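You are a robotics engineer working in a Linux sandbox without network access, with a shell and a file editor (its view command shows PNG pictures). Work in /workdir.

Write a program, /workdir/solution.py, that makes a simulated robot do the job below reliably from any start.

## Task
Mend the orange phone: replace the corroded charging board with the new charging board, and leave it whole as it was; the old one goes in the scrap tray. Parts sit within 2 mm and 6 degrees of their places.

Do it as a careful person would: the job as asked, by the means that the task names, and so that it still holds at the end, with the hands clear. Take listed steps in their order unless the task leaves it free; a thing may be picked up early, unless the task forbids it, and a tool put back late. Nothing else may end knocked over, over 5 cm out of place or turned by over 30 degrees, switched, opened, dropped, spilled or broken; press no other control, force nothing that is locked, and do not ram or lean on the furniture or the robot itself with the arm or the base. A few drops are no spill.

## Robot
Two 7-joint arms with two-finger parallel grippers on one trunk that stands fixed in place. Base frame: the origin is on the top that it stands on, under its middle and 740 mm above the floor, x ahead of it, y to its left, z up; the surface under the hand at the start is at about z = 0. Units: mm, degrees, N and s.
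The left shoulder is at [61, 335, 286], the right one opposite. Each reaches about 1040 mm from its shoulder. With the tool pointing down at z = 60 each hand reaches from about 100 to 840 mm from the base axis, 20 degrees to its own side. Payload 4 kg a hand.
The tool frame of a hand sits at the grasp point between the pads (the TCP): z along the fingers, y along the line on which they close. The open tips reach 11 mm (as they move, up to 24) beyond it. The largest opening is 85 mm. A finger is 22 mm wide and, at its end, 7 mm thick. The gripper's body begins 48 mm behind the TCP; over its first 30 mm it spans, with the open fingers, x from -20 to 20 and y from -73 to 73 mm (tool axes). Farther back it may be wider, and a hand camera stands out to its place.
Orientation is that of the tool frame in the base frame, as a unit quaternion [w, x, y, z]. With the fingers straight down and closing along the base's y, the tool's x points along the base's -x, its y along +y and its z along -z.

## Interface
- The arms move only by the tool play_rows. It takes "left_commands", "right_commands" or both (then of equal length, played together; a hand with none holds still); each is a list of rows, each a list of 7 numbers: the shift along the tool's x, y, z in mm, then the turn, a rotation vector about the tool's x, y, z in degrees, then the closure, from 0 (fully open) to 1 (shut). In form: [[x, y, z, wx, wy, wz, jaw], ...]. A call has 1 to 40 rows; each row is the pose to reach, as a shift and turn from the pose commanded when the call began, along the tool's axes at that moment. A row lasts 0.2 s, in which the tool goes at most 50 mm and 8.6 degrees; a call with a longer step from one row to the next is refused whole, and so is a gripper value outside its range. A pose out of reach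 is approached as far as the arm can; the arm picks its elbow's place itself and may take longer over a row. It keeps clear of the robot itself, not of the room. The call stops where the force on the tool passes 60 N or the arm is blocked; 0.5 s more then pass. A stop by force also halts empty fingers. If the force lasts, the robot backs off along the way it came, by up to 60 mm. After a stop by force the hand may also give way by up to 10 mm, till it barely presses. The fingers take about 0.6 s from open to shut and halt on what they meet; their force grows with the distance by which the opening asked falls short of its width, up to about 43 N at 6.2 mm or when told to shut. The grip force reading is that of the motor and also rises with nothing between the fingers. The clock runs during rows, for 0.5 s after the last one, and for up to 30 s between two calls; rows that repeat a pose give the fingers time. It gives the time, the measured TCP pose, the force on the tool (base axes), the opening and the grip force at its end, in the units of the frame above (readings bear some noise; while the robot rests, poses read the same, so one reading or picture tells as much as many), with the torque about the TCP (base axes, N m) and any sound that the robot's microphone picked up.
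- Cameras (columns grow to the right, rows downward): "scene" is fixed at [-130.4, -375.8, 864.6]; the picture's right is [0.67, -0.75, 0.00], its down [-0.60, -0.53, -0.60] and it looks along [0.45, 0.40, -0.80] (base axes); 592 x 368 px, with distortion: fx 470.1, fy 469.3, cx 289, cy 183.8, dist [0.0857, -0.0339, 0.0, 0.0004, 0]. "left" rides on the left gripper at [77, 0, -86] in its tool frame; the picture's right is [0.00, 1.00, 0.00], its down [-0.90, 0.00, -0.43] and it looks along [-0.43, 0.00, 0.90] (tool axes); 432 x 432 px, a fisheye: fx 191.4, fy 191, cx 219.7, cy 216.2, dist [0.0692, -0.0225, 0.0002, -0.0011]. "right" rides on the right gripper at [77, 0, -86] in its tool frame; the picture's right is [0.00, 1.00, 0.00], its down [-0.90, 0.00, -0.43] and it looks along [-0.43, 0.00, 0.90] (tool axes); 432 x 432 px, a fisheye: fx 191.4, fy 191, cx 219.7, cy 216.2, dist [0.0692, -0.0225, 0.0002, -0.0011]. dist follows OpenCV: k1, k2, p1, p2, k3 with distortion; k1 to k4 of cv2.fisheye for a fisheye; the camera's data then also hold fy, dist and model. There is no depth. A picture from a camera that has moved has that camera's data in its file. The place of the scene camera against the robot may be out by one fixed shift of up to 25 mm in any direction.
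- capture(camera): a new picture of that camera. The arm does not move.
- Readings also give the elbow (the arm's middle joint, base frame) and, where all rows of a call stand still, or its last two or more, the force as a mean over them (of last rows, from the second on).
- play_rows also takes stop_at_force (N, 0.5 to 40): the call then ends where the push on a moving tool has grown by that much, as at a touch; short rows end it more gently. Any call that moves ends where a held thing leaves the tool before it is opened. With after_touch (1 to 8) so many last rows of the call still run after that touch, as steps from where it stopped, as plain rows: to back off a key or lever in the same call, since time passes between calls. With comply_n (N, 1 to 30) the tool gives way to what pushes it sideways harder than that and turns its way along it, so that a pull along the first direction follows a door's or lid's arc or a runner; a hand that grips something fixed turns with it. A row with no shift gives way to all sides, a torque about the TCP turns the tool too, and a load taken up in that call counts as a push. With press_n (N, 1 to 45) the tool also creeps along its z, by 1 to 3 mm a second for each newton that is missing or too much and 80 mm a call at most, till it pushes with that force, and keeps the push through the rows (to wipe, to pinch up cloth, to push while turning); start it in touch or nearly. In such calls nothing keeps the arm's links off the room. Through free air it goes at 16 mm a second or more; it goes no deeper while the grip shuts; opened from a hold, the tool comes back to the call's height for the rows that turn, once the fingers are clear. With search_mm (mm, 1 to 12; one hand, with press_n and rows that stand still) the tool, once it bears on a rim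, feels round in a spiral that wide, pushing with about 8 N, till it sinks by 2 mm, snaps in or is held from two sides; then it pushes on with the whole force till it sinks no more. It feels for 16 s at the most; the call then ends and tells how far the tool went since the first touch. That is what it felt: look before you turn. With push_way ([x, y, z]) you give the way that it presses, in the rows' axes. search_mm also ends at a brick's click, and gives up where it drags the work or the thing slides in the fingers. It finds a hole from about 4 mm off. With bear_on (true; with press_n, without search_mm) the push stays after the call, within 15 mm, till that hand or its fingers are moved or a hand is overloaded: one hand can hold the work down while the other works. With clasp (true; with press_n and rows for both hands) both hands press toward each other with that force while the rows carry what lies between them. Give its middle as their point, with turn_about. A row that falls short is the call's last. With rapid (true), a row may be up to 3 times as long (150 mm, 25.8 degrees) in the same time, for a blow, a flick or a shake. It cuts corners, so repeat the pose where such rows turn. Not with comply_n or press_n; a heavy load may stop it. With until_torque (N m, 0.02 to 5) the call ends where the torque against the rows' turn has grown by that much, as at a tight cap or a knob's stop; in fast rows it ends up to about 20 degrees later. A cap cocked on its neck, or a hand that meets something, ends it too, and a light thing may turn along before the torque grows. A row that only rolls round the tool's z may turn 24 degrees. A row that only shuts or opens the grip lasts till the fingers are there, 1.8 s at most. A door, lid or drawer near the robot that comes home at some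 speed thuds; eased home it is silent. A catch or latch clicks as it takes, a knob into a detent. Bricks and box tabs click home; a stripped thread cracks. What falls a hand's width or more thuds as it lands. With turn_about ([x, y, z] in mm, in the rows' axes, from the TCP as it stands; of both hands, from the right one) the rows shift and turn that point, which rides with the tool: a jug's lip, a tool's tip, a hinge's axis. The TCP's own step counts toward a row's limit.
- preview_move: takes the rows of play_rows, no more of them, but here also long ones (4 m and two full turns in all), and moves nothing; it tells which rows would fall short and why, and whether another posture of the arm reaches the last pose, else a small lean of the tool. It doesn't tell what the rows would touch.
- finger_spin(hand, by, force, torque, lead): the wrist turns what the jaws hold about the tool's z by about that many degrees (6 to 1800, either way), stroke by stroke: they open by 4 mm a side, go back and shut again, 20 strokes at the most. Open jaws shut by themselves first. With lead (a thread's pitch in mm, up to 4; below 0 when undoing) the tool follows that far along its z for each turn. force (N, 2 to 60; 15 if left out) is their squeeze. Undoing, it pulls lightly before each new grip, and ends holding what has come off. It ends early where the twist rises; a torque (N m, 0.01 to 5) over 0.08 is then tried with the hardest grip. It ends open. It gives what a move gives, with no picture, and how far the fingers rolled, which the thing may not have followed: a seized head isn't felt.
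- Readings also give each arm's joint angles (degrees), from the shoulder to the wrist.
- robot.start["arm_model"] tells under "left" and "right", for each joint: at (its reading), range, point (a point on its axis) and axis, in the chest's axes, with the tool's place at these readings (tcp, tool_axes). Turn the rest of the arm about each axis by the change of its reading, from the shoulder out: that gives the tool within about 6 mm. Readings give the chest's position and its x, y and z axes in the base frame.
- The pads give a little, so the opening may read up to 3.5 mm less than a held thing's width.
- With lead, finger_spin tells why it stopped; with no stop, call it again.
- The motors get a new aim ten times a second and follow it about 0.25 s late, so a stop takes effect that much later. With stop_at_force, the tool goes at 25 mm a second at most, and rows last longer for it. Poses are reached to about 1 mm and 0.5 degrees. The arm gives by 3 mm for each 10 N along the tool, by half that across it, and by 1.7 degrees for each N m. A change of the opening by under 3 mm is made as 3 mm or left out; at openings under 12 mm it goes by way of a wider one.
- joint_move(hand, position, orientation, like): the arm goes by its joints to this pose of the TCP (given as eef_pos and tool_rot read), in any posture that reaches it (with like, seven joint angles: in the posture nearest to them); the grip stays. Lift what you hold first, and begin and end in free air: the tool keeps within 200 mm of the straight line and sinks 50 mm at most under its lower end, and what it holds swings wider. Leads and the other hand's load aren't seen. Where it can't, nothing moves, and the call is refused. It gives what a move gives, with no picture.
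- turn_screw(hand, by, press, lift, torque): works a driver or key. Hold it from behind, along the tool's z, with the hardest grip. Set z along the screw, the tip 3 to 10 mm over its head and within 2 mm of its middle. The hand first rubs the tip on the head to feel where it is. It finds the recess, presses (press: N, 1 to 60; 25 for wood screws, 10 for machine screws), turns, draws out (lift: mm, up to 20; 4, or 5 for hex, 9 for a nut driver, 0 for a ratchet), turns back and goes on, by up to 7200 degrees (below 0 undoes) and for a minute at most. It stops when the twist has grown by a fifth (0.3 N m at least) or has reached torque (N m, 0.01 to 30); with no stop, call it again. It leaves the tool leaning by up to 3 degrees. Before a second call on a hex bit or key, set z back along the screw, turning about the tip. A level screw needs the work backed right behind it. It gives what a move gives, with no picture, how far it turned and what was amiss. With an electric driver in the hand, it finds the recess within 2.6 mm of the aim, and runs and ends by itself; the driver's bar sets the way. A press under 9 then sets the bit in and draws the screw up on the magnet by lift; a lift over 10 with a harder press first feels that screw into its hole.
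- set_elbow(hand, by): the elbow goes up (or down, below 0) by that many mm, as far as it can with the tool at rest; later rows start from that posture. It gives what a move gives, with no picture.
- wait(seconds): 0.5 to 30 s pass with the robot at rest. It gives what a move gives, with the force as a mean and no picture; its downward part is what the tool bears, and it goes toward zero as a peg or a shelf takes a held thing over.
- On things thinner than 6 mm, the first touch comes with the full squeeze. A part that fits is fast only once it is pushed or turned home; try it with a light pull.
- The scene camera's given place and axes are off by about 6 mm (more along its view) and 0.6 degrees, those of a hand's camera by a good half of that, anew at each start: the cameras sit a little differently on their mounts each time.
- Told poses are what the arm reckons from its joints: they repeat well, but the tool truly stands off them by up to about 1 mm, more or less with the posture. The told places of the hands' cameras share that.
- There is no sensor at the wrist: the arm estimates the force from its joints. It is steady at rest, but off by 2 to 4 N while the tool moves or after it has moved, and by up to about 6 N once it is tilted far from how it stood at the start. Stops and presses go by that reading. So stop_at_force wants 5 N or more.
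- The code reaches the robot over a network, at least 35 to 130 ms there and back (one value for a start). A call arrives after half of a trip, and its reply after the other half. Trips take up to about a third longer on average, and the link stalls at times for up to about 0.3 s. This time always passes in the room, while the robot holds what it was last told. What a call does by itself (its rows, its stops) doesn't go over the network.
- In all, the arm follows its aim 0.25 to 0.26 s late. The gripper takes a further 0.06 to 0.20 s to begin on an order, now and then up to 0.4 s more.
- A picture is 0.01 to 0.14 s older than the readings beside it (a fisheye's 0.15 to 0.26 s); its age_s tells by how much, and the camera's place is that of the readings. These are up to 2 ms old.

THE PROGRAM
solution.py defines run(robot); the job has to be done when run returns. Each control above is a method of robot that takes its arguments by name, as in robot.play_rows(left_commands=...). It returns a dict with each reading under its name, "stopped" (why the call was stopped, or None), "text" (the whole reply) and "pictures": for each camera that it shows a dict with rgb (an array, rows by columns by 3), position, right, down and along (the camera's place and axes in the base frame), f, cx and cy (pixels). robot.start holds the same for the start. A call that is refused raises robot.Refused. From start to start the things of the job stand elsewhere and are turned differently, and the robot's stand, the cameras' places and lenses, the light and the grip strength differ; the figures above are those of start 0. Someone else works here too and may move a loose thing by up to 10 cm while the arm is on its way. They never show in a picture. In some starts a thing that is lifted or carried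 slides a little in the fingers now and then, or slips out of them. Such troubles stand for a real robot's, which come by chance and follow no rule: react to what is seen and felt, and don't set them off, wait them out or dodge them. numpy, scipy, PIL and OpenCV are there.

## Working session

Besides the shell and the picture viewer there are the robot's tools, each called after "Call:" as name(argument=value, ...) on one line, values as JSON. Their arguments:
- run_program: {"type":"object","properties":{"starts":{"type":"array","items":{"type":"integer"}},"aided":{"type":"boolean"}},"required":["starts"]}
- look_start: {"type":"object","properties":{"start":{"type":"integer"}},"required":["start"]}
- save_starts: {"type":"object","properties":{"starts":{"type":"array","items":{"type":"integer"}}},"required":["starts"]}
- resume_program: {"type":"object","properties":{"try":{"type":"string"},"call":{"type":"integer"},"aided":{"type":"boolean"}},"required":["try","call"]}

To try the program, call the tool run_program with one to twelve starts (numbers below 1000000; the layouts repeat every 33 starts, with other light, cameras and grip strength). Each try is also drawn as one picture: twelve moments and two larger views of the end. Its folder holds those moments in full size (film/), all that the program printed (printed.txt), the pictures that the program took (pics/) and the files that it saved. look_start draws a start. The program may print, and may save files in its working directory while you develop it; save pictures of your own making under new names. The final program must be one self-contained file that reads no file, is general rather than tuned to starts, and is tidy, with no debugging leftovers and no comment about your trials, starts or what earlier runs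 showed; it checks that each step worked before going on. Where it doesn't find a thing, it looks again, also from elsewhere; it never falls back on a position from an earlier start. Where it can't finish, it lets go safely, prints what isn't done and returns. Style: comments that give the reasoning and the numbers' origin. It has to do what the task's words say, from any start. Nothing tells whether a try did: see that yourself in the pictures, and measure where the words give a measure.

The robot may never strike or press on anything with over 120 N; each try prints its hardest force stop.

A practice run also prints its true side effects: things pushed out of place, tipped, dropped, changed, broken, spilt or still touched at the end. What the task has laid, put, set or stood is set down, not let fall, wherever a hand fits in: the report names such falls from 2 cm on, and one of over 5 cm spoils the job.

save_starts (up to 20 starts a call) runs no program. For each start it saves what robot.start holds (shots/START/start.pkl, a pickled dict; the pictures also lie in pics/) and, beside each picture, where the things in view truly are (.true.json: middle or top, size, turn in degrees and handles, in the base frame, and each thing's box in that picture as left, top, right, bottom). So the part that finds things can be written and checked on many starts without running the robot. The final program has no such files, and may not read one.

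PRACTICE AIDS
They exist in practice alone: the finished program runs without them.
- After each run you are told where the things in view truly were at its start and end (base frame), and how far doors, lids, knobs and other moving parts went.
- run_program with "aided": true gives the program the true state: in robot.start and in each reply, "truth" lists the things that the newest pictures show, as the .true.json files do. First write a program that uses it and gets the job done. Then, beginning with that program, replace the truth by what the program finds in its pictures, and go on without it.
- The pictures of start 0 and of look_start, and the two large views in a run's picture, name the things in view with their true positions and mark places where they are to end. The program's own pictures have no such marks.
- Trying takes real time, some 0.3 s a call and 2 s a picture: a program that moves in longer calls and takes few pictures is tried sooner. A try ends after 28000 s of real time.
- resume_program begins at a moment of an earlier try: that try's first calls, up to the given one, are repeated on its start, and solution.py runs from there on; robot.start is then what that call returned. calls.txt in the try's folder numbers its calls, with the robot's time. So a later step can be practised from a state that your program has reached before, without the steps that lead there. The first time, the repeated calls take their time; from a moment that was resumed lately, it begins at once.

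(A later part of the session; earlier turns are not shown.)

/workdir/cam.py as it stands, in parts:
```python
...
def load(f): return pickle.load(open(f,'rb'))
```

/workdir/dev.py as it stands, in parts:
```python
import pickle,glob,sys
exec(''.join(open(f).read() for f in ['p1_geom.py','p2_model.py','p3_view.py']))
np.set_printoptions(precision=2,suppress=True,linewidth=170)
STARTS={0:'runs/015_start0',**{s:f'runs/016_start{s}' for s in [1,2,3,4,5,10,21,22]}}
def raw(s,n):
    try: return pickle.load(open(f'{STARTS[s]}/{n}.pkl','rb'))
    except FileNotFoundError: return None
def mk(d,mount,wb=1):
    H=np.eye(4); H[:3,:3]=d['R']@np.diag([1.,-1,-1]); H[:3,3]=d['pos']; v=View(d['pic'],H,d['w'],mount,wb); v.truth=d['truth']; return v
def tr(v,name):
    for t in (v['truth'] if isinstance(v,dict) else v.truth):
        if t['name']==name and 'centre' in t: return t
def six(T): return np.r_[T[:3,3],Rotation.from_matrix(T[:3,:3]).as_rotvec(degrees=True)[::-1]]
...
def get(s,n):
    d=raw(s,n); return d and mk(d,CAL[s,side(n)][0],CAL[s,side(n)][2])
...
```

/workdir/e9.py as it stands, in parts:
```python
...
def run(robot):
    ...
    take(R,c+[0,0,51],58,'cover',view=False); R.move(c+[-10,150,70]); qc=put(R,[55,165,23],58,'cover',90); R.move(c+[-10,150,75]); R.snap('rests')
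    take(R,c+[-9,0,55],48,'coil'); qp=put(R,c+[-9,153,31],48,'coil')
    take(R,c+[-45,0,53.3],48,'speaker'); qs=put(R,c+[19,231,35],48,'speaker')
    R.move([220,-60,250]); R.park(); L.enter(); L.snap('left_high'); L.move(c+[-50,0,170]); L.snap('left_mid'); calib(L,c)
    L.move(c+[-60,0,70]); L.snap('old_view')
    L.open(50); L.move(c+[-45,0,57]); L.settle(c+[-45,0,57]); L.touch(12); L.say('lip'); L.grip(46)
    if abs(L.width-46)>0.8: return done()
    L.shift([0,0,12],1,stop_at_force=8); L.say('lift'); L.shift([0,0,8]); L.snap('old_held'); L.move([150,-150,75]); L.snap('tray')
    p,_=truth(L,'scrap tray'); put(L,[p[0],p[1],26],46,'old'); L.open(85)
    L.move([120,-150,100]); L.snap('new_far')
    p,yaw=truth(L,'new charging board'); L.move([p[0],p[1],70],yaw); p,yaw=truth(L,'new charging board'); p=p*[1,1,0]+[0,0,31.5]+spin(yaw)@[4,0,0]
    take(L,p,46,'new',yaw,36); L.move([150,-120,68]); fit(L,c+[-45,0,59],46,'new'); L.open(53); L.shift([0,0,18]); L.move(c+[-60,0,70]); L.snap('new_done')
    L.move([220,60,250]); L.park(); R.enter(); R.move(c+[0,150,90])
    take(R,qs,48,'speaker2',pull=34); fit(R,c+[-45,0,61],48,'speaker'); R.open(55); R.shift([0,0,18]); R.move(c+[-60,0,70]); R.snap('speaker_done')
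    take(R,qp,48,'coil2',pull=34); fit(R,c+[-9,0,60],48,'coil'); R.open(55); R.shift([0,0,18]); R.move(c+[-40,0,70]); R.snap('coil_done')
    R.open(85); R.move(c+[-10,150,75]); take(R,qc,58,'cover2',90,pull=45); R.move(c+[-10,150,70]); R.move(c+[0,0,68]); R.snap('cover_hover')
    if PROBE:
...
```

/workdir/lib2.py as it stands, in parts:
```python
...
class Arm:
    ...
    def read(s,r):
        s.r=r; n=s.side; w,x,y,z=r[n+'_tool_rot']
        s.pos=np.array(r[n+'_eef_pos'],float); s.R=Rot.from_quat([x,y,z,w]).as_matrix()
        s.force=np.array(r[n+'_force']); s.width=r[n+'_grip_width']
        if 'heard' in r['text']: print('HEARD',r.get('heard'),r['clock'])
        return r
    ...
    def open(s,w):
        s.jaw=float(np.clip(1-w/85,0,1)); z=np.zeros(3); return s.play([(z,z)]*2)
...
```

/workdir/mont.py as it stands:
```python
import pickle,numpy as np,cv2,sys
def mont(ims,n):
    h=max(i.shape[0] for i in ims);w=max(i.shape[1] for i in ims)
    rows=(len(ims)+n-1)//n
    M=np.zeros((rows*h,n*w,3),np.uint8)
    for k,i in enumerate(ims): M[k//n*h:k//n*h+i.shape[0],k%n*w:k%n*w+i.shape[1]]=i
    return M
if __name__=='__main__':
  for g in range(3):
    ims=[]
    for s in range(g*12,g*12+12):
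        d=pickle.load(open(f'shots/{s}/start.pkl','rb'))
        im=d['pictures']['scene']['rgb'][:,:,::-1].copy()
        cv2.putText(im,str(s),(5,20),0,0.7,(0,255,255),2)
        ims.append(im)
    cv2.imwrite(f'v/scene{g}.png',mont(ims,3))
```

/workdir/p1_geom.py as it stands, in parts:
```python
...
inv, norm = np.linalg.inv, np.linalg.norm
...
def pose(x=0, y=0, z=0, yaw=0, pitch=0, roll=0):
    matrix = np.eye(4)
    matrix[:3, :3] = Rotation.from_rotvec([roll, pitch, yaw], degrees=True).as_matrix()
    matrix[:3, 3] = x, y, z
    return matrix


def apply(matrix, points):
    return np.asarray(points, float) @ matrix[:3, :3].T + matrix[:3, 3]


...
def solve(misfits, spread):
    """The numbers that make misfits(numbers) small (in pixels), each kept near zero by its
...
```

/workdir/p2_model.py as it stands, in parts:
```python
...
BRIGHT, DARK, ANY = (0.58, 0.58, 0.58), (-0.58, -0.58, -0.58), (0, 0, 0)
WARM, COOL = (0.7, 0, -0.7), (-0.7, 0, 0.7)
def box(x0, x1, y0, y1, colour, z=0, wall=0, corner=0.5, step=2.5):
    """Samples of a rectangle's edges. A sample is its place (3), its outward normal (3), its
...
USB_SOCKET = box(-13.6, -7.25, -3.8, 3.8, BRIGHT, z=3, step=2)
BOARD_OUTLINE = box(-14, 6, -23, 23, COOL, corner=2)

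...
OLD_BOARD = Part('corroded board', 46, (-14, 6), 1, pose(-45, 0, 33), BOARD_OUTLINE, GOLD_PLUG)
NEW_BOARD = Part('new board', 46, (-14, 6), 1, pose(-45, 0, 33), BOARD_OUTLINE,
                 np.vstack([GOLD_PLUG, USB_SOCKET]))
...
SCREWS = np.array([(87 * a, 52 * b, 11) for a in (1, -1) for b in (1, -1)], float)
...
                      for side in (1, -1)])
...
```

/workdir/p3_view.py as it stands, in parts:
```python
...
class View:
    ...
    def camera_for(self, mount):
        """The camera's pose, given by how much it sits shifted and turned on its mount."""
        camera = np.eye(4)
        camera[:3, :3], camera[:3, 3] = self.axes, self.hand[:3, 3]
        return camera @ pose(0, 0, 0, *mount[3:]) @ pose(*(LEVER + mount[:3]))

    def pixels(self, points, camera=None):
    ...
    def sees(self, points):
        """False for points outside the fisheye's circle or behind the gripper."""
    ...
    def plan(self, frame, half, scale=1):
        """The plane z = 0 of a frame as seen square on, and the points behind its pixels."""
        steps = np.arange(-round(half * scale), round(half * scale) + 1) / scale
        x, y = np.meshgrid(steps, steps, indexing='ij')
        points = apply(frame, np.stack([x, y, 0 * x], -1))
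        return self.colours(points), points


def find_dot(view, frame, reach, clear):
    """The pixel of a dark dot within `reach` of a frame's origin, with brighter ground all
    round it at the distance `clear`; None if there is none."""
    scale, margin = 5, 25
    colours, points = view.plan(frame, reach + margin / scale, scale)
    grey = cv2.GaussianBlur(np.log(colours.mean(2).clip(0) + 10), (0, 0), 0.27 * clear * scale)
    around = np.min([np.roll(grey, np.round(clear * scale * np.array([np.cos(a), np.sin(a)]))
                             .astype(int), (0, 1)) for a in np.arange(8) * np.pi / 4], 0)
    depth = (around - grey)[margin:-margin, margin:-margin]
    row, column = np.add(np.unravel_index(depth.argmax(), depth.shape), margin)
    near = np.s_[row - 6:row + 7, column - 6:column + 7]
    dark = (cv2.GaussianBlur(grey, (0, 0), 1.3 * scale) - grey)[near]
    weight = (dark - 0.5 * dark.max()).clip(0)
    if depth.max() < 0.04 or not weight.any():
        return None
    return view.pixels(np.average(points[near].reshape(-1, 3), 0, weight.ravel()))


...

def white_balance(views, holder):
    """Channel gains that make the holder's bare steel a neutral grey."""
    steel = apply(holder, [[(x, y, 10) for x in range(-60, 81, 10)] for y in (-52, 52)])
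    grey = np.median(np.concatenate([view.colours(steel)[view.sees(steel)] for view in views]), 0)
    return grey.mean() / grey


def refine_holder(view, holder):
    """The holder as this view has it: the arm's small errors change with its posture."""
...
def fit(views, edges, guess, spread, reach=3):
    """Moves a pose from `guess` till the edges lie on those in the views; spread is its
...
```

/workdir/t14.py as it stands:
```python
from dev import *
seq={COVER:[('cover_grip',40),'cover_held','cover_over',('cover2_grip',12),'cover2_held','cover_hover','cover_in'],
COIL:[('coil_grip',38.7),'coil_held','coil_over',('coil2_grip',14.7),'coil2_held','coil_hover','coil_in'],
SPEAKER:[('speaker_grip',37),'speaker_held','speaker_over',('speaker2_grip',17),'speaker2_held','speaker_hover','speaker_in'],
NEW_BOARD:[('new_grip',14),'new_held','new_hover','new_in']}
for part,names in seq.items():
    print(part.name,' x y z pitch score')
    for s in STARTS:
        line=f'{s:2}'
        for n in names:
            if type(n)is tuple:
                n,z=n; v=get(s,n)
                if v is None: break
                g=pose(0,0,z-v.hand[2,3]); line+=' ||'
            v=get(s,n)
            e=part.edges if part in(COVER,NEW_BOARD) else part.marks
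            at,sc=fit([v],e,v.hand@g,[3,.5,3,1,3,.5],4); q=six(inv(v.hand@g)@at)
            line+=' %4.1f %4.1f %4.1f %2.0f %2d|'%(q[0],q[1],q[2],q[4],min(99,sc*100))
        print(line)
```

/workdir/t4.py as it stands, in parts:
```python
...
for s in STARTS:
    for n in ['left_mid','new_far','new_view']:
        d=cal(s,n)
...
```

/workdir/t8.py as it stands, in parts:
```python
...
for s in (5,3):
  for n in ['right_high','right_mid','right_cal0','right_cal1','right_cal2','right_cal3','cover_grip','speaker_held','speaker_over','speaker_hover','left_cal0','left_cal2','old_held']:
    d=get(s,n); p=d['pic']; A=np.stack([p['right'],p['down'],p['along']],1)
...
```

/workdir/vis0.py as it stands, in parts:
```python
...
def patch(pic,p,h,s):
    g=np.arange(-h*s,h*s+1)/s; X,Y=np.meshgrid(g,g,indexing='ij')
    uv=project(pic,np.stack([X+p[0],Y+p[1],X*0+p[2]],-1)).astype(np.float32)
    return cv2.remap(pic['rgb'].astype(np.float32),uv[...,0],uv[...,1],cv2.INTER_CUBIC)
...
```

```bash
cd /workdir && python - <<'E'
s=open('p3_view.py').read()
a=s.index('def find_dot('); b=s.index('def white_balance(')
s=s[:a]+'''def dot_depths(colours, clear):
    """Log brightness, and how much darker each pixel is than all that lies `clear` pixels
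    round it: high on dark dots, but not on lines, edges or shadows."""
    grey = cv2.GaussianBlur(np.log(colours.mean(2).clip(0) + 10), (0, 0), 0.27 * clear)
    around = [np.roll(grey, (round(clear * np.cos(a)), round(clear * np.sin(a))), (0, 1))
              for a in np.arange(8) * np.pi / 4]
    return grey, np.min(around, 0) - grey


def find_dot(view, frame, reach, clear):
    """The pixel of a dark dot within `reach` mm of a frame's origin, or None."""
    scale, margin = 5, 25
    colours, points = view.plan(frame, reach + margin / scale, scale)
    grey, depth = dot_depths(colours, clear * scale)
    depth = depth[margin:-margin, margin:-margin]
    row, column = np.add(np.unravel_index(depth.argmax(), depth.shape), margin)
    near = np.s_[row - 6:row + 7, column - 6:column + 7]
    dark = (cv2.GaussianBlur(grey, (0, 0), 1.3 * scale) - grey)[near]
    weight = (dark - 0.5 * dark.max()).clip(0)
    if depth.max() < 0.04 or not weight.any():
        return None
    return view.pixels(np.average(points[near].reshape(-1, 3), 0, weight.ravel()))


def find_screws(view, holder, reach):
    """Pairs of a screw's place in the holder's frame and its pixel."""
    found = [(screw, find_dot(view, holder @ pose(*screw), reach, 2.6))
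             for screw in SCREWS[view.sees(apply(holder, SCREWS))]]
    return [pair for pair in found if pair[1] is not None]


def rough_mount(view):
    """The shift of the camera on its mount that puts all four pin holes on dark dots."""
    shifts = np.mgrid[-11:11:0.6, -11:11:0.6, -22:22:1.0].reshape(3, -1).T
    holes_seen = apply(view.hand, PIN_HOLES)[:, None] - shifts @ view.axes.T
    where = view.pixels(holes_seen, view.camera_for(np.zeros(6)))
    depth = map_coordinates(dot_depths(view.rgb, 6)[1], [where[..., 1], where[..., 0]], order=1)
    return np.r_[shifts[(depth.sum(0) + 4 * depth.min(0)).argmax()], 0, 0, 0]


def calibrate(views, holder):
    """The camera's offset on its mount and the holder's pose, from views with open fingers.
    The pin holes give the camera's place against the fingers, free of the arm's own errors;
    the screws give its turn. Returns None if too few of them agree."""
    mount = rough_mount(views[0])
    for reach in (8, 2.5):
        for view in views:
            view.camera = view.camera_for(mount)
        screws = [(view, *pair) for view in views for pair in find_screws(view, holder, reach)]
        pins = [(view, point, find_dot(view, view.hand @ pose(*point, pitch=90), 2.5, 1.8))
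                for view in views for point in PIN_HOLES]
        pins = [pin for pin in pins if pin[2] is not None]
        if not screws or not pins:
            return None

        def misfits(numbers):
            cameras = {view: view.camera_for(mount + numbers[:6]) for view in views}
            moved = holder @ pose(*numbers[6:])
            return np.concatenate(
                [view.pixels(apply(moved, at), cameras[view]) - seen for view, at, seen in screws]
                + [view.pixels(apply(view.hand, at), cameras[view]) - seen
                   for view, at, seen in pins])
        numbers = solve(misfits, [2, 2, 2, 0.4, 0.4, 0.4, 10, 10, 0.3, 5])
        good = np.abs(misfits(numbers)).reshape(-1, 2).max(1) < 1
        mount, holder = mount + numbers[:6], holder @ pose(*numbers[6:])
    for view in views:
        view.camera = view.camera_for(mount)
    enough = min(good[:len(screws)].sum(), good[len(screws):].sum()) > 2 * len(views)
    return (mount, holder) if enough else None


'''+s[b:]
open('p3_view.py','w').write(s)
s=open('p2_model.py').read()
s=s.replace("box(-13.6, -7.25,","box(-13.4, -7.4,").replace("box(-14, 6, -23, 23, COOL","box(-13.9, 6, -22.9, 22.9, COOL")
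open('p2_model.py','w').write(s)
E
cat > t11.py <<'E'
from dev import *
out={}; import time; t=time.time()
for s in STARTS:
    c=tr(raw(s,'right_cal0'),'phone body')['centre']
    for h in('right','left'):
        vs=[mk(raw(s,f'{h}_{n}'),np.zeros(6)) for n in ['mid','cal0','cal1']]
        m0=rough_mount(vs[0])
        r=calibrate(vs,pose(c[0]+2,c[1]-2,0,1)); wb=white_balance(vs,r[1]); out[s,h]=(*r,wb); print(s,h,(r[0]-m0),six(inv(pose(*c[:2]))@r[1])[:4])
pickle.dump(out,open('cal.pkl','wb')); print(time.time()-t)
E
python t11.py; python t14.py | sed -n 21,40p
```

```text
0 right [-0.06  0.34  0.18  0.31 -0.46 -0.23] [-0.06  0.07 -0.24 -0.27]
0 left [-0.05  0.2   0.44  0.07 -0.01 -0.07] [ 0.28 -0.07 -0.06 -0.  ]
1 right [ 0.07 -0.17  0.17  0.31 -0.06  0.02] [ 0.37 -0.17  0.1  -0.04]
1 left [ 0.45 -0.51  0.23 -0.13  0.47  0.45] [-0.24  0.15 -0.13  0.13]
2 right [ 0.07 -0.53 -0.32  0.24 -0.2   0.13] [-0.19  0.41 -0.02 -0.12]
2 left [ 0.15  0.05 -0.16 -0.1   0.12 -0.12] [-0.05 -0.15 -0.03  0.33]
3 right [ 0.13  0.64  0.2   0.18 -0.05 -0.56] [-0.46 -0.71 -0.29 -0.07]
3 left [ 0.23 -0.34 -0.38  0.15  0.48  0.35] [-0.5  -0.19 -0.07  0.11]
4 right [ 0.61 -0.27 -0.14  0.12  0.36 -0.22] [ 0.44 -0.09 -0.09 -0.03]
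4 left [ 0.43 -0.02 -0.37 -0.7   0.48 -0.12] [-0.21 -0.06  0.01  0.54]
5 right [ 0.12  0.05 -0.38  0.18 -0.07 -0.11] [-0.31  0.33 -0.04 -0.09]
5 left [ 0.12  0.57  0.23  0.3   0.09 -0.17] [-0.08  0.42  0.09 -0.13]
10 right [ 0.03  0.02  0.16 -0.03  0.18 -0.26] [-0.59  0.82  0.2   0.25]
10 left [ 0.42 -0.11 -0.15  0.56  0.06 -0.3 ] [-0.45 -0.69 -0.35 -0.25]
21 right [-0.29 -0.54 -0.51 -0.09  0.03 -0.06] [-0.01  0.21  0.12  0.24]
21 left [-0.05  0.18 -0.38 -0.25  0.23 -0.08] [ 0.39  0.22 -0.07  0.07]
22 right [ 0.01  0.19  0.38  0.3  -0.07  0.07] [-0.03  0.2  -0.13 -0.1 ]
22 left [ 0.1   0.    0.42 -0.06  0.34 -0.13] [-0.21  0.7  -0.41 -0.01]
7.300400018692017
loudspeaker box  x y z pitch score
 0 || -0.0  0.1 -0.5 -0 99|  0.1  0.1 -0.3 -1 99|  0.3  0.2 -0.1 -3 90| ||  0.3  0.1 -0.3 -3 93|  0.1  0.1 -0.6 -3 96|  0.8  0.1 -0.9 -1 93|  0.4  0.1 -1.4  0 99|
 1 || -0.2  0.0 -0.2 -3 99| -0.4  0.0 -0.4 -3 99| -0.5 -0.1 -0.6 -2 99|
 2 || -0.1  0.1 -0.3  2 99| -0.1  0.1 -0.2  1 99| -0.1  0.1 -0.2 -2 99| || -0.1  0.1 -0.1 -2 99| -0.1  0.1 -0.1 -2 99| -0.1  0.1 -0.1  2 99| -0.0  0.1  0.1  4 90|
 3 ||  0.0 -0.1  0.4  4 99| -0.1 -0.0  0.3  3 96| -0.5 -0.0 -0.3  1 99| || -1.1  0.0 -0.2 -3 99| -1.0 -0.0 -0.1 -3 99| -0.8 -0.0  0.2 -2 99| -0.5  0.0  0.7 -3 99|
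 4 || -0.1 -0.0 -0.4  5 99| -0.1 -0.0 -0.3  5 99|  0.0 -0.0 -0.2 -1 99| ||  0.2  0.0 -0.3 -2 90|  0.5  0.0  0.0 -2 87|  0.5 -0.0  0.2  2 93|  0.3 -0.0  0.0  1 99|
 5 ||  0.2  0.0  0.7  1 99|  0.1 -0.0  0.7 -1 96| -0.1 -0.0  0.2 -2 99| || -0.2 -0.0  0.4 -1 99| -0.2 -0.0  0.3 -1 99| -0.2  0.0  0.6 -0 99|  0.0  0.0  0.7 -2 99|
10 ||  0.3 -0.3  1.4  1 99|  0.1 -0.2  1.1  2 99| -0.3 -0.3  0.4 -2 87| ||  0.6 -0.2  1.8 -0 96|  0.3 -0.2  1.4  0 96|  0.4 -0.2  1.6  1 99|  1.0 -0.2  2.5  1 99|
21 || -0.4 -0.1 -0.4  0 99| -0.3 -0.2 -0.3 -0 99| -0.3 -0.1 -0.4 -2 99| || -0.3 -0.1 -0.0 -2 99| -0.2 -0.2  0.0 -2 99| -0.2 -0.2  0.2 -0 99| -0.3 -0.1 -0.0 -0 99|
22 ||  0.2  0.0  0.5  2 99| -0.0  0.0  0.4  4 99| -0.2 -0.0 -0.2 -2 90| || -0.4 -0.0 -0.1 -4 93| -0.3 -0.0 -0.0 -5 93| -0.1  0.1  0.5 -2 99|  0.1  0.0  0.6 -4 99|
new board  x y z pitch score
 0 ||  0.0  0.1  1.7 -1 78| -0.3  0.0  1.3  0 67| -0.2  0.0  1.2  2 34| -0.3 -0.0  0.9  4 57|
 1
 2 ||  1.1 -0.6 -0.3  4 19| -3.2 -0.8  3.4  0 33|  1.1 -0.3 -1.2 -10 30|  0.4 -0.1  0.2  6 34|
 3 || -1.1  0.1  0.8 -2 82| -0.8  0.1  1.3 -1 65| -1.3 -0.1  0.6 -2 40| -2.2 -0.0 -0.4  2 65|
 4 || -0.1 -0.1  0.5  1 84|  0.3 -0.1  0.9  3 67|  0.5 -0.1  1.3  0 51|  0.0 -0.1  0.5  4 61|
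 5 ||  1.1  0.2  1.1  1 75|  0.5  0.3  0.3  3 67|  0.5  0.2  0.9 -3 53|  0.1  0.2 -0.2 11 44|
10 || -1.7  0.0 -0.8  1 75| -2.2  0.0 -1.4  3 67| -1.6 -0.0 -0.6  1 36| -1.5  0.0 -0.7  4 57|
21 || -0.5 -0.1 -0.0  0 90| -0.2  0.1  1.4 14 53| -0.1  0.0  0.5 -3 73| -1.3 -0.1 -1.2  4 63|
22 ||  0.6  0.2 -0.3 -0 84|  0.8  0.2 -0.3  2 67| -0.2 -0.2 -1.5  1 55|  0.8  0.2 -0.3 15 42|
```

```bash
cd /workdir && cat > p4_find.py <<'E'


# ------------------------------------------------------------------ finding things

def shares(colours):
    """Red, green and blue as shares of their sum: the same in light and shade."""
    return np.moveaxis(colours / (colours.sum(-1, keepdims=True) + 10), -1, 0)


def is_orange(colours):
    red, green, blue = shares(colours)
    return (red > 0.46) & (green - blue > 0.07)


def is_red(colours):
    red, green, blue = shares(colours)
    return (red > 0.47) & (green - blue < 0.06)


def is_pink(colours):
    red, green, blue = shares(colours)
    return (red - green > 0.06) & (blue - green > -0.02) & (red < 0.52) & (colours.sum(-1) > 130)


def is_mat(colours):
    red, _, blue = shares(colours)
    return blue - red > 0.1


def patches(view, test, around, z, half=260):
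    """The patches of one colour on the plane at height z, largest first, as the pose (x along
    the longer side), length and width of the rectangle that each of them fills."""
    colours, points = view.plan(pose(*around[:2], z), half)
    mask = (test(cv2.GaussianBlur(colours, (0, 0), 1)) & view.sees(points)).astype(np.uint8)
    found = []
    for contour in cv2.findContours(mask, cv2.RETR_EXTERNAL, cv2.CHAIN_APPROX_SIMPLE)[0]:
        (column, row), (along_y, along_x), angle = cv2.minAreaRect(contour)
        if cv2.contourArea(contour) > max(60, 0.75 * along_x * along_y):
            yaw = (90 - angle + 90 * (along_y > along_x)) % 180 - 90
            found.append((pose(*points[0, 0] + [row, column, 0], yaw),
                          max(along_x, along_y) + 1, min(along_x, along_y) + 1))
    return sorted(found, key=lambda patch: -patch[1] * patch[2])


def patch_of_size(view, test, around, z, length, width, slack):
    """The patch nearest in size. Side walls seen aslant make a patch larger, by up to slack."""
    fitting = [(abs(long - length) + abs(short - width), at)
               for at, long, short in patches(view, test, around, z)
               if -4 < long - length < slack and -4 < short - width < slack]
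    return min(fitting, key=lambda pair: pair[0])[1] if fitting else None


def free_spot(view, wishes):
    """The first of these poses where the cover and the open fingers have bare mat under them."""
    footprint = np.moveaxis(np.mgrid[-70:71:2, -44:45:2, 0:1], 0, -1)[:, :, 0]
    for spot in wishes:
        points = apply(spot, footprint)
        if (is_mat(view.colours(points)) & view.sees(points)).mean() > 0.998:
            return spot
    return None


def search(view, outline, marks, around, z, half):
    """The likeliest poses of a flat part at height z within `half` mm of a place: every place
    and heading is scored by how many of the part's edges find a step in colour there."""
    margin = int(max(norm(outline[:, :2], axis=1))) + 2
    colours, points = view.plan(pose(*around[:2], z), half + margin)
    colours = cv2.GaussianBlur(colours, (0, 0), 0.8)
    slope = np.stack(np.gradient(colours, axis=(0, 1))) * view.sees(points)[..., None]
    responses = {}

    def response(colour, sector):
        if (colour, sector) not in responses:
            c, s = np.cos(sector * np.pi / 12), np.sin(sector * np.pi / 12)
            across, along = -c * slope[0] - s * slope[1], s * slope[0] - c * slope[1]
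            step = (across @ np.float32(colour) - np.abs(along @ np.float32(colour)) if any(colour)
                    else norm(across, axis=2) - norm(along, axis=2))
            step = np.float32(step / 10).clip(0, 1)
            responses[colour, sector] = cv2.dilate(step, np.ones((3, 3)))
        return responses[colour, sector]

    size = 2 * half + 1
    best, heading = np.zeros((size, size), np.float32), np.zeros((size, size))
    for yaw in np.arange(0, 360, min(10, 200 / margin)):
        score = np.zeros_like(best)
        for edges in (outline, marks):
            places = np.round(apply(pose(yaw=yaw), edges[:, :3])).astype(int) + margin
            sectors = np.round((np.degrees(np.arctan2(edges[:, 4], edges[:, 3])) + yaw) / 15) % 24
            for (row, column, _), sector, edge in zip(places, sectors, edges):
                score += response(tuple(edge[6:9]), sector)[
                    row:row + size, column:column + size] / len(edges)
        heading[score > best] = yaw
        best = np.maximum(best, score)
    found = []
    for _ in range(4):
        row, column = np.unravel_index(best.argmax(), best.shape)
        found.append((best[row, column], pose(*points[row + margin, column + margin],
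                                              heading[row, column])))
        cv2.circle(best, (int(column), int(row)), 8, 0, -1)
    return found
E
sed -i "s/'p3_view.py'\]/'p3_view.py','p4_find.py']/" dev.py
cat > t17.py <<'E'
from dev import *
import time
for s in STARTS:
    c=tr(raw(s,'right_cal0'),'phone body')['centre']; line=f'{s:2}'
    v=mk(raw(s,'right_high'),np.zeros(6)); v=mk(raw(s,'right_high'),rough_mount(v))
    f=lambda at,p:'None' if at is None else str(six(inv(pose(*p))@at)[[0,1,3]].round(1))
    line+=' phone'+f(patch_of_size(v,is_orange,v.hand[:2,3],40,128,58,14),c[:2])
    for n in('left_mid','tray'):
        v=get(s,n)
        if v: t=tr(v,'scrap tray'); line+=' tray'+f(patch_of_size(v,is_red,v.hand[:2,3],24,120,90,30),(*t['centre'][:2],0,(t['yaw']+90)%180-90))
    v=get(s,'rests'); print(line)
    print('     ',[(tuple((six(inv(pose(*c[:2]))@at)[[0,1,3]]).round(1).tolist()),round(a),round(b)) for at,a,b in patches(v,is_pink,v.hand[:2,3],13)])
E
python t17.py
cat > t18.py <<'E'
from dev import *
import time
ANYO=box(-14,6,-23,23,ANY,corner=2,step=3.5)
cases=[(get(s,n),'new charging board',14) for s in (0,3,4,5,10,21,22) for n in('left_mid','new_far')]
for f,z in [('runs/017_start3/fell.pkl',1),('runs/018_start3/fell.pkl',1),('runs/018_start3/edge0held.pkl',1)]:
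    cases.append((mk(pickle.load(open(f,'rb')),CAL[3,'left'][0],CAL[3,'left'][2]),'new charging board',z))
for v,N,z in cases:
    t=tr(v,N); g=pose(*t['centre'][:2],z,t['yaw']+90)@pose(4); t0=time.time()
    r=search(v,ANYO,NEW_BOARD.marks,(150,-150),z,140)
    print(round(time.time()-t0,1),[(round(float(sc),2),*six(inv(g)@at)[[0,1,3]].round().astype(int).tolist(),round(float(fit([v],np.vstack([ANYO,NEW_BOARD.marks]),at,[3,3,3,8,3,3])[1]),2)) for sc,at in r[:3]])
E
python t18.py
```

```text
 0 phone[ 2.  -1.3  0. ] tray[1.1 2.6 0.8] tray[0.  0.4 0.4]
      [((-8.5, 150.0, 0.0), 63, 30), ((21.5, 228.0, -90.0), 30, 15)]
 1 phone[ 2.   0.6 -0.5] tray[-4.5  0.5  0. ]
      [((-9.0, 149.5, 0.0), 63, 30), ((21.0, 228.0, -90.0), 29, 15)]
 2 phone[0.2 1.1 0. ] tray[-4.2  1.2  0. ] tray[-0.9  1.   0. ]
      [((-9.3, 150.1, 0.0), 62, 29), ((20.7, 228.6, -90.0), 30, 14)]
 3 phone[4.  0.3 0. ] tray[-4.1  0.4  0. ] tray[-0.6 -0.1  0. ]
      [((-9.3, 149.5, 0.0), 63, 29), ((20.7, 227.5, -90.0), 29, 15)]
 4 phone[3.6 2.2 0. ] tray[-5.2  1.4  0. ] tray[-1.3  0.8  0. ]
      [((-8.4, 149.4, 0.0), 62, 29), ((21.6, 228.4, -90.0), 29, 14)]
 5 phone[1.1 0.9 0. ] tray[-4.2  0.5  0. ] tray[-1.1 -0.4  0. ]
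      [((-9.3, 150.4, 0.0), 62, 29), ((20.2, 228.9, -90.0), 30, 15)]
10 phone[1.7 0.5 0. ] tray[-1.7  1.3 -0.3] tray[-0.7 -1.  -0.2]
      [((-9.6, 150.6, 0.0), 63, 30), ((19.9, 229.6, -90.0), 30, 14)]
21 phone[0.5 0.1 0. ] tray[-4.7  0.9  0. ] tray[-1.   0.4  0. ]
      [((-8.8, 150.5, 0.0), 63, 29), ((20.2, 229.0, -90.0), 30, 15)]
22 phone[0.8 0.9 0. ] tray[5.  0.2 0.4] tray[ 1.1 -0.2  0.4]
      [((-8.9, 149.8, 0.0), 63, 29), ((21.1, 228.3, -90.0), 30, 15)]
1.0 [(1.36, 0, -2, -1, 0.87), (1.34, 179, -30, -64, 0.44), (1.34, 78, 100, -87, 0.52)]
0.7 [(1.94, 172, -28, -12, 0.71), (1.91, -2, 0, -1, 0.92), (1.46, 146, -33, 111, 0.37)]
0.6 [(1.77, 98, 125, -18, 0.83), (1.58, -1, -1, 4, 0.87), (1.43, 111, 120, 160, 0.6)]
0.6 [(1.83, 140, -72, -22, 0.77), (1.8, -3, 1, 4, 0.88), (1.58, 131, -66, 167, 0.62)]
0.6 [(1.88, 39, 135, 4, 0.73), (1.64, 0, -1, 4, 0.87), (1.6, 52, 138, -178, 0.67)]
0.7 [(1.91, -1, -1, 0, 0.92), (1.85, 152, -29, 0, 0.88), (1.6, 152, -20, 0, 0.58)]
0.6 [(1.78, 13, 184, 19, 0.83), (1.59, 0, -2, 0, 0.87), (1.46, -14, 174, 19, 0.65)]
0.7 [(1.85, 164, 53, 15, 0.85), (1.47, -1, 0, 0, 0.89), (1.47, -7, 185, 41, 0.46)]
0.7 [(1.53, -2, 0, 0, 0.85), (1.38, 154, 55, 74, 0.54), (1.36, 36, 144, -79, 0.44)]
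0.7 [(1.93, 152, 40, -4, 0.87), (1.91, -2, 0, 0, 0.92), (1.52, 141, 44, 178, 0.67)]
0.8 [(1.83, 91, 76, 3, 0.88), (1.54, 92, 84, -1, 0.67), (1.51, -2, 0, 3, 0.93)]
0.7 [(1.92, -2, 0, 3, 0.92), (1.87, 201, -89, -1, 0.79), (1.61, 192, -77, -179, 0.56)]
0.7 [(1.4, 126, -98, 144, 0.5), (1.38, 118, 62, -105, 0.42), (1.35, 155, -91, -38, 0.52)]
0.7 [(1.94, 131, -109, -30, 0.81), (1.82, -2, 2, 4, 0.9), (1.53, 123, -101, 152, 0.62)]
0.7 [(1.84, -2, 0, -2, 0.77), (1.63, -38, 100, -2, 0.75), (1.61, -59, 100, -177, 0.6)]
0.7 [(1.61, -2, 0, -1, 0.88), (1.58, -20, 132, -176, 0.62), (1.5, 1, 133, -1, 0.58)]
0.7 [(1.73, -2, 1, 0, 0.93), (1.5, 81, -53, 0, 0.33), (1.47, -52, 141, -4, 0.69)]
```

```bash
cd /workdir && cat > t19.py <<'E'
from dev import *
for n in ['cover_grip','coil_view','speaker_view','old_view','new_hover','new_done','speaker_hover','speaker_done','coil_hover','cover_hover']:
    D=[];k=[]
    for s in STARTS:
        v=get(s,n)
        if v is None: continue
        H=holder(s,n); D.append(six(inv(H)@refine_holder(v,H))[:2]); k.append(len(find_screws(v,H,3)))
    print(f'{n:14}',np.mean(D,0),np.std(D,0),np.abs(D).max(0),k)
usb=np.array([[(x,y,3) for x in(-12,-10.5,-9)] for y in(-2.5,-1.2,0,1.2,2.5)]); face=np.array([[(x,y,0) for x in(-4,0,3)] for y in(-12,-6,0,6,12)])
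def stat(v,at):
    c=v.colours(apply(at,usb)).reshape(-1,3); f=v.colours(apply(at,face)).reshape(-1,3); r,g,b=shares(c); fr,fg,fb=shares(f)
    return np.array([c.mean(),c.mean(1).std()/c.mean(),(g-b).mean(),f.mean(),np.median(fb-fr)])
for N,names in [('new charging board',['new_far','new_view','new_grip']),('corroded charging board',['old_view','left_cal0','left_cal1','new_far'])]:
  for n in names:
    R=[]
    for s in (0,3,4,5,10,21,22):
        v=get(s,n); t=tr(v,N)
        if t is None: continue
        at=pose(*t['centre'][:2],t['foot_top_z'][0]+1,t['yaw']+90)@pose(4); at=fit([v],OLD_BOARD.edges,at,[1,1,.01,2,.01,.01],2)[0]; R.append(stat(v,at))
    print(N[:3],n,np.min(R,0),np.max(R,0))
E
python t19.py
```

```text
cover_grip     [ 0.03 -0.15] [0.17 0.18] [0.32 0.43] [2, 3, 3, 2, 2, 2, 2, 2, 2]
coil_view      [-0.03 -0.09] [0.13 0.17] [0.27 0.35] [2, 2, 2, 2, 2, 2, 2, 2, 2]
speaker_view   [-0.22 -0.19] [0.17 0.16] [0.53 0.43] [2, 4, 3, 4, 2, 2, 2, 3, 2]
old_view       [-0.08 -0.09] [0.13 0.25] [0.34 0.54] [2, 2, 2, 2, 2, 2, 2, 2, 2]
new_hover      [-0.08  0.11] [0.13 0.22] [0.31 0.64] [2, 2, 2, 2, 2, 2, 2, 2]
new_done       [-0.07  0.1 ] [0.2  0.36] [0.32 0.78] [2, 2, 2, 2, 2, 2, 2, 2]
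speaker_hover  [-0.09 -0.13] [0.1  0.16] [0.27 0.39] [2, 2, 2, 2, 2, 2, 2, 2]
speaker_done   [-0.04 -0.02] [0.13 0.14] [0.24 0.25] [2, 2, 2, 2, 2, 2, 2, 2]
coil_hover     [ 0.12 -0.16] [0.21 0.17] [0.52 0.51] [2, 2, 2, 2, 2, 2, 2, 2]
cover_hover    [ 0.03 -0.14] [0.17 0.21] [0.37 0.45] [2, 3, 2, 2, 3, 2, 2, 2]
new new_far [186.57   0.02  -0.01  95.44   0.06] [252.62   0.05   0.01 169.28   0.15]
new new_view [231.84   0.    -0.02 106.66   0.08] [256.77   0.01   0.02 155.74   0.13]
new new_grip [235.8    0.    -0.01 114.67   0.04] [257.31   0.02   0.02 153.33   0.09]
cor old_view [119.24   0.17   0.03 101.07   0.07] [174.6    0.23   0.04 164.37   0.13]
cor left_cal0 [78.53  0.15  0.03 98.29  0.05] [159.57   0.53   0.04 163.     0.1 ]
cor left_cal1 [143.92   0.12   0.02 105.65   0.09] [202.8    0.17   0.04 150.98   0.15]
cor new_far [139.91   0.21   0.03  90.55   0.13] [178.32   0.28   0.05 127.41   0.19]
```

```bash
cd /workdir && ls && cat p1_geom.py p2_model.py
```

```text
cal.pkl
cam.py
dev.py
e1.py
e10.py
e2.py
e3.py
e4.py
e5.py
e6.py
e7.py
e8.py
e9.py
kin.py
last.sh
lib.py
lib2.py
mont.py
mounts.pkl
mounts2.pkl
p1_geom.py
p2_model.py
p3_view.py
p4_find.py
pics
runs
shots
show.py
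solution.py
start0
t1.py
t10.py
t11.py
t12.py
t13.py
t14.py
t15.py
t16.py
t17.py
t18.py
t19.py
t2.py
t3.py
t4.py
t5.py
t6.py
t7.py
t8.py
t9.py
tab.py
v
vis0.py
from dataclasses import dataclass

import cv2
import numpy as np
from scipy.ndimage import gaussian_filter1d, map_coordinates
from scipy.spatial.transform import Rotation

inv, norm = np.linalg.inv, np.linalg.norm


# ------------------------------------------------------------------ poses (4 x 4 matrices)

def pose(x=0, y=0, z=0, yaw=0, pitch=0, roll=0):
    matrix = np.eye(4)
    matrix[:3, :3] = Rotation.from_rotvec([roll, pitch, yaw], degrees=True).as_matrix()
    matrix[:3, 3] = x, y, z
    return matrix


def apply(matrix, points):
    return np.asarray(points, float) @ matrix[:3, :3].T + matrix[:3, 3]


def yaw_of(matrix):
    return np.degrees(np.arctan2(matrix[1, 0], matrix[0, 0]))


def tilt_of(matrix):
    return np.degrees(np.arccos(np.clip(matrix[2, 2], -1, 1)))


def level(matrix, z=None):
    """The same place and heading with the tilt taken out, at height z if that is given."""
    return pose(*matrix[:2, 3], matrix[2, 3] if z is None else z, yaw_of(matrix))


def raised(matrix, by):
    return pose(z=by) @ matrix


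def solve(misfits, spread):
    """The numbers that make misfits(numbers) small (in pixels), each kept near zero by its
    spread. Misfits well over 0.4 px, twice the cameras' noise, are outliers and count little."""
    spread = np.asarray(spread, float)
    numbers = np.zeros(len(spread))
    for scale in (3, 1.5, 0.8, 0.4, 0.4, 0.4):
        now = misfits(numbers)
        slopes = np.stack([(misfits(numbers + step) - now) / 1e-3
                           for step in 1e-3 * np.eye(len(spread))], 1)
        weighted = slopes.T / (0.3 ** 2 * (1 + (now / scale) ** 2))
        numbers = numbers - np.linalg.solve(weighted @ slopes + np.diag(spread ** -2),
                                            weighted @ now + numbers / spread ** 2)
    return numbers


# ------------------------------------------------------------------ what things look like

# The way in which the colour (red, green, blue) changes from outside an edge to inside it.
BRIGHT, DARK, ANY = (0.58, 0.58, 0.58), (-0.58, -0.58, -0.58), (0, 0, 0)
WARM, COOL = (0.7, 0, -0.7), (-0.7, 0, 0.7)


def box(x0, x1, y0, y1, colour, z=0, wall=0, corner=0.5, step=2.5):
    """Samples of a rectangle's edges. A sample is its place (3), its outward normal (3), its
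    colour change (3) and the depth of the wall under it. Rounded corners are left out."""
    def along(low, high):
        count = max(2, round((high - low - 2 * corner) / step))
        return low + corner + (np.arange(count) + 0.5) * (high - low - 2 * corner) / count
    rows = [(x, y, z, side, 0, 0) for x, side in ((x0, -1), (x1, 1)) for y in along(y0, y1)]
    rows += [(x, y, z, 0, side, 0) for y, side in ((y0, -1), (y1, 1)) for x in along(x0, x1)]
    return np.array([(*row, *colour, wall) for row in rows], float)


def ring(x, y, radius, colour, count):
    angles = np.arange(count) * 2 * np.pi / count
    return np.array([(x + radius * c, y + radius * s, 0, c, s, 0, *colour, 0)
                     for c, s in zip(np.cos(angles), np.sin(angles))])


def holes(x, y, colour):
    return np.vstack([ring(x, y * side, 1.3, colour, 6) for side in (1, -1)])


@dataclass(eq=False)
class Part:
    """A part in its own frame: the origin lies in its top face between the places where the
    fingers take it, x points to the phone's camera end and z up."""
    name: str
    width: float            # along y, where it is gripped
    length: tuple           # from, to along x
    thickness: float
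    seat: np.ndarray        # its pose in the holder's frame
    outline: np.ndarray     # edge samples against whatever it lies on
    marks: np.ndarray       # edge samples within its own face

    @property
    def edges(self):
        return np.vstack([self.outline, self.marks])


GOLD_PLUG = box(-11.6, -8.4, -14, -10, WARM, z=0.7, corner=0.3)
USB_SOCKET = box(-13.4, -7.4, -3.8, 3.8, BRIGHT, z=3, step=2)
BOARD_OUTLINE = box(-13.9, 6, -22.9, 22.9, COOL, corner=2)

COVER = Part('back cover', 58, (-64, 64), 12, pose(0, 0, 40),
             box(-64.2, 64.2, -29, 29, WARM, wall=6, corner=9, step=8),
             box(33.5, 60.5, 7.7, 22.5, COOL, z=1.2, corner=4))
COIL = Part('coil plate', 48, (-44, 44), 1.7, pose(-9, 0, 38.7),
            box(-44, 44, -24, 24, DARK, wall=1.7, corner=3, step=8),
            np.vstack([ring(7, 0, 19, WARM, 20), ring(7, 0, 7, COOL, 8),
                       holes(-36, 17, ANY), holes(40.5, 20, ANY)]))
SPEAKER = Part('loudspeaker box', 48, (-6, 6), 4, pose(-45, 0, 37),
               box(-6, 6, -24, 24, DARK, wall=4, corner=2.5, step=4),
               np.vstack([box(-4.9, 4.9, -8.35, 8.35, BRIGHT), holes(0, 17, DARK)]))
OLD_BOARD = Part('corroded board', 46, (-14, 6), 1, pose(-45, 0, 33), BOARD_OUTLINE, GOLD_PLUG)
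NEW_BOARD = Part('new board', 46, (-14, 6), 1, pose(-45, 0, 33), BOARD_OUTLINE,
                 np.vstack([GOLD_PLUG, USB_SOCKET]))

# The holder's frame lies on the mat under the phone's middle. Its four screws show a dark dot.
SCREWS = np.array([(87 * a, 52 * b, 11) for a in (1, -1) for b in (1, -1)], float)
# The dark pin holes in the links of the open fingers, in the hand's frame.
PIN_HOLES = np.array([(16.2, y * side - 0.17, z) for y, z in ((25.3, 63.7), (31.2, 56.8))
                      for side in (1, -1)])
# The camera in the hand's frame as the robot's data give it, in the camera's own axes.
LEVER = np.array([0, -32.3, -110.8])
```

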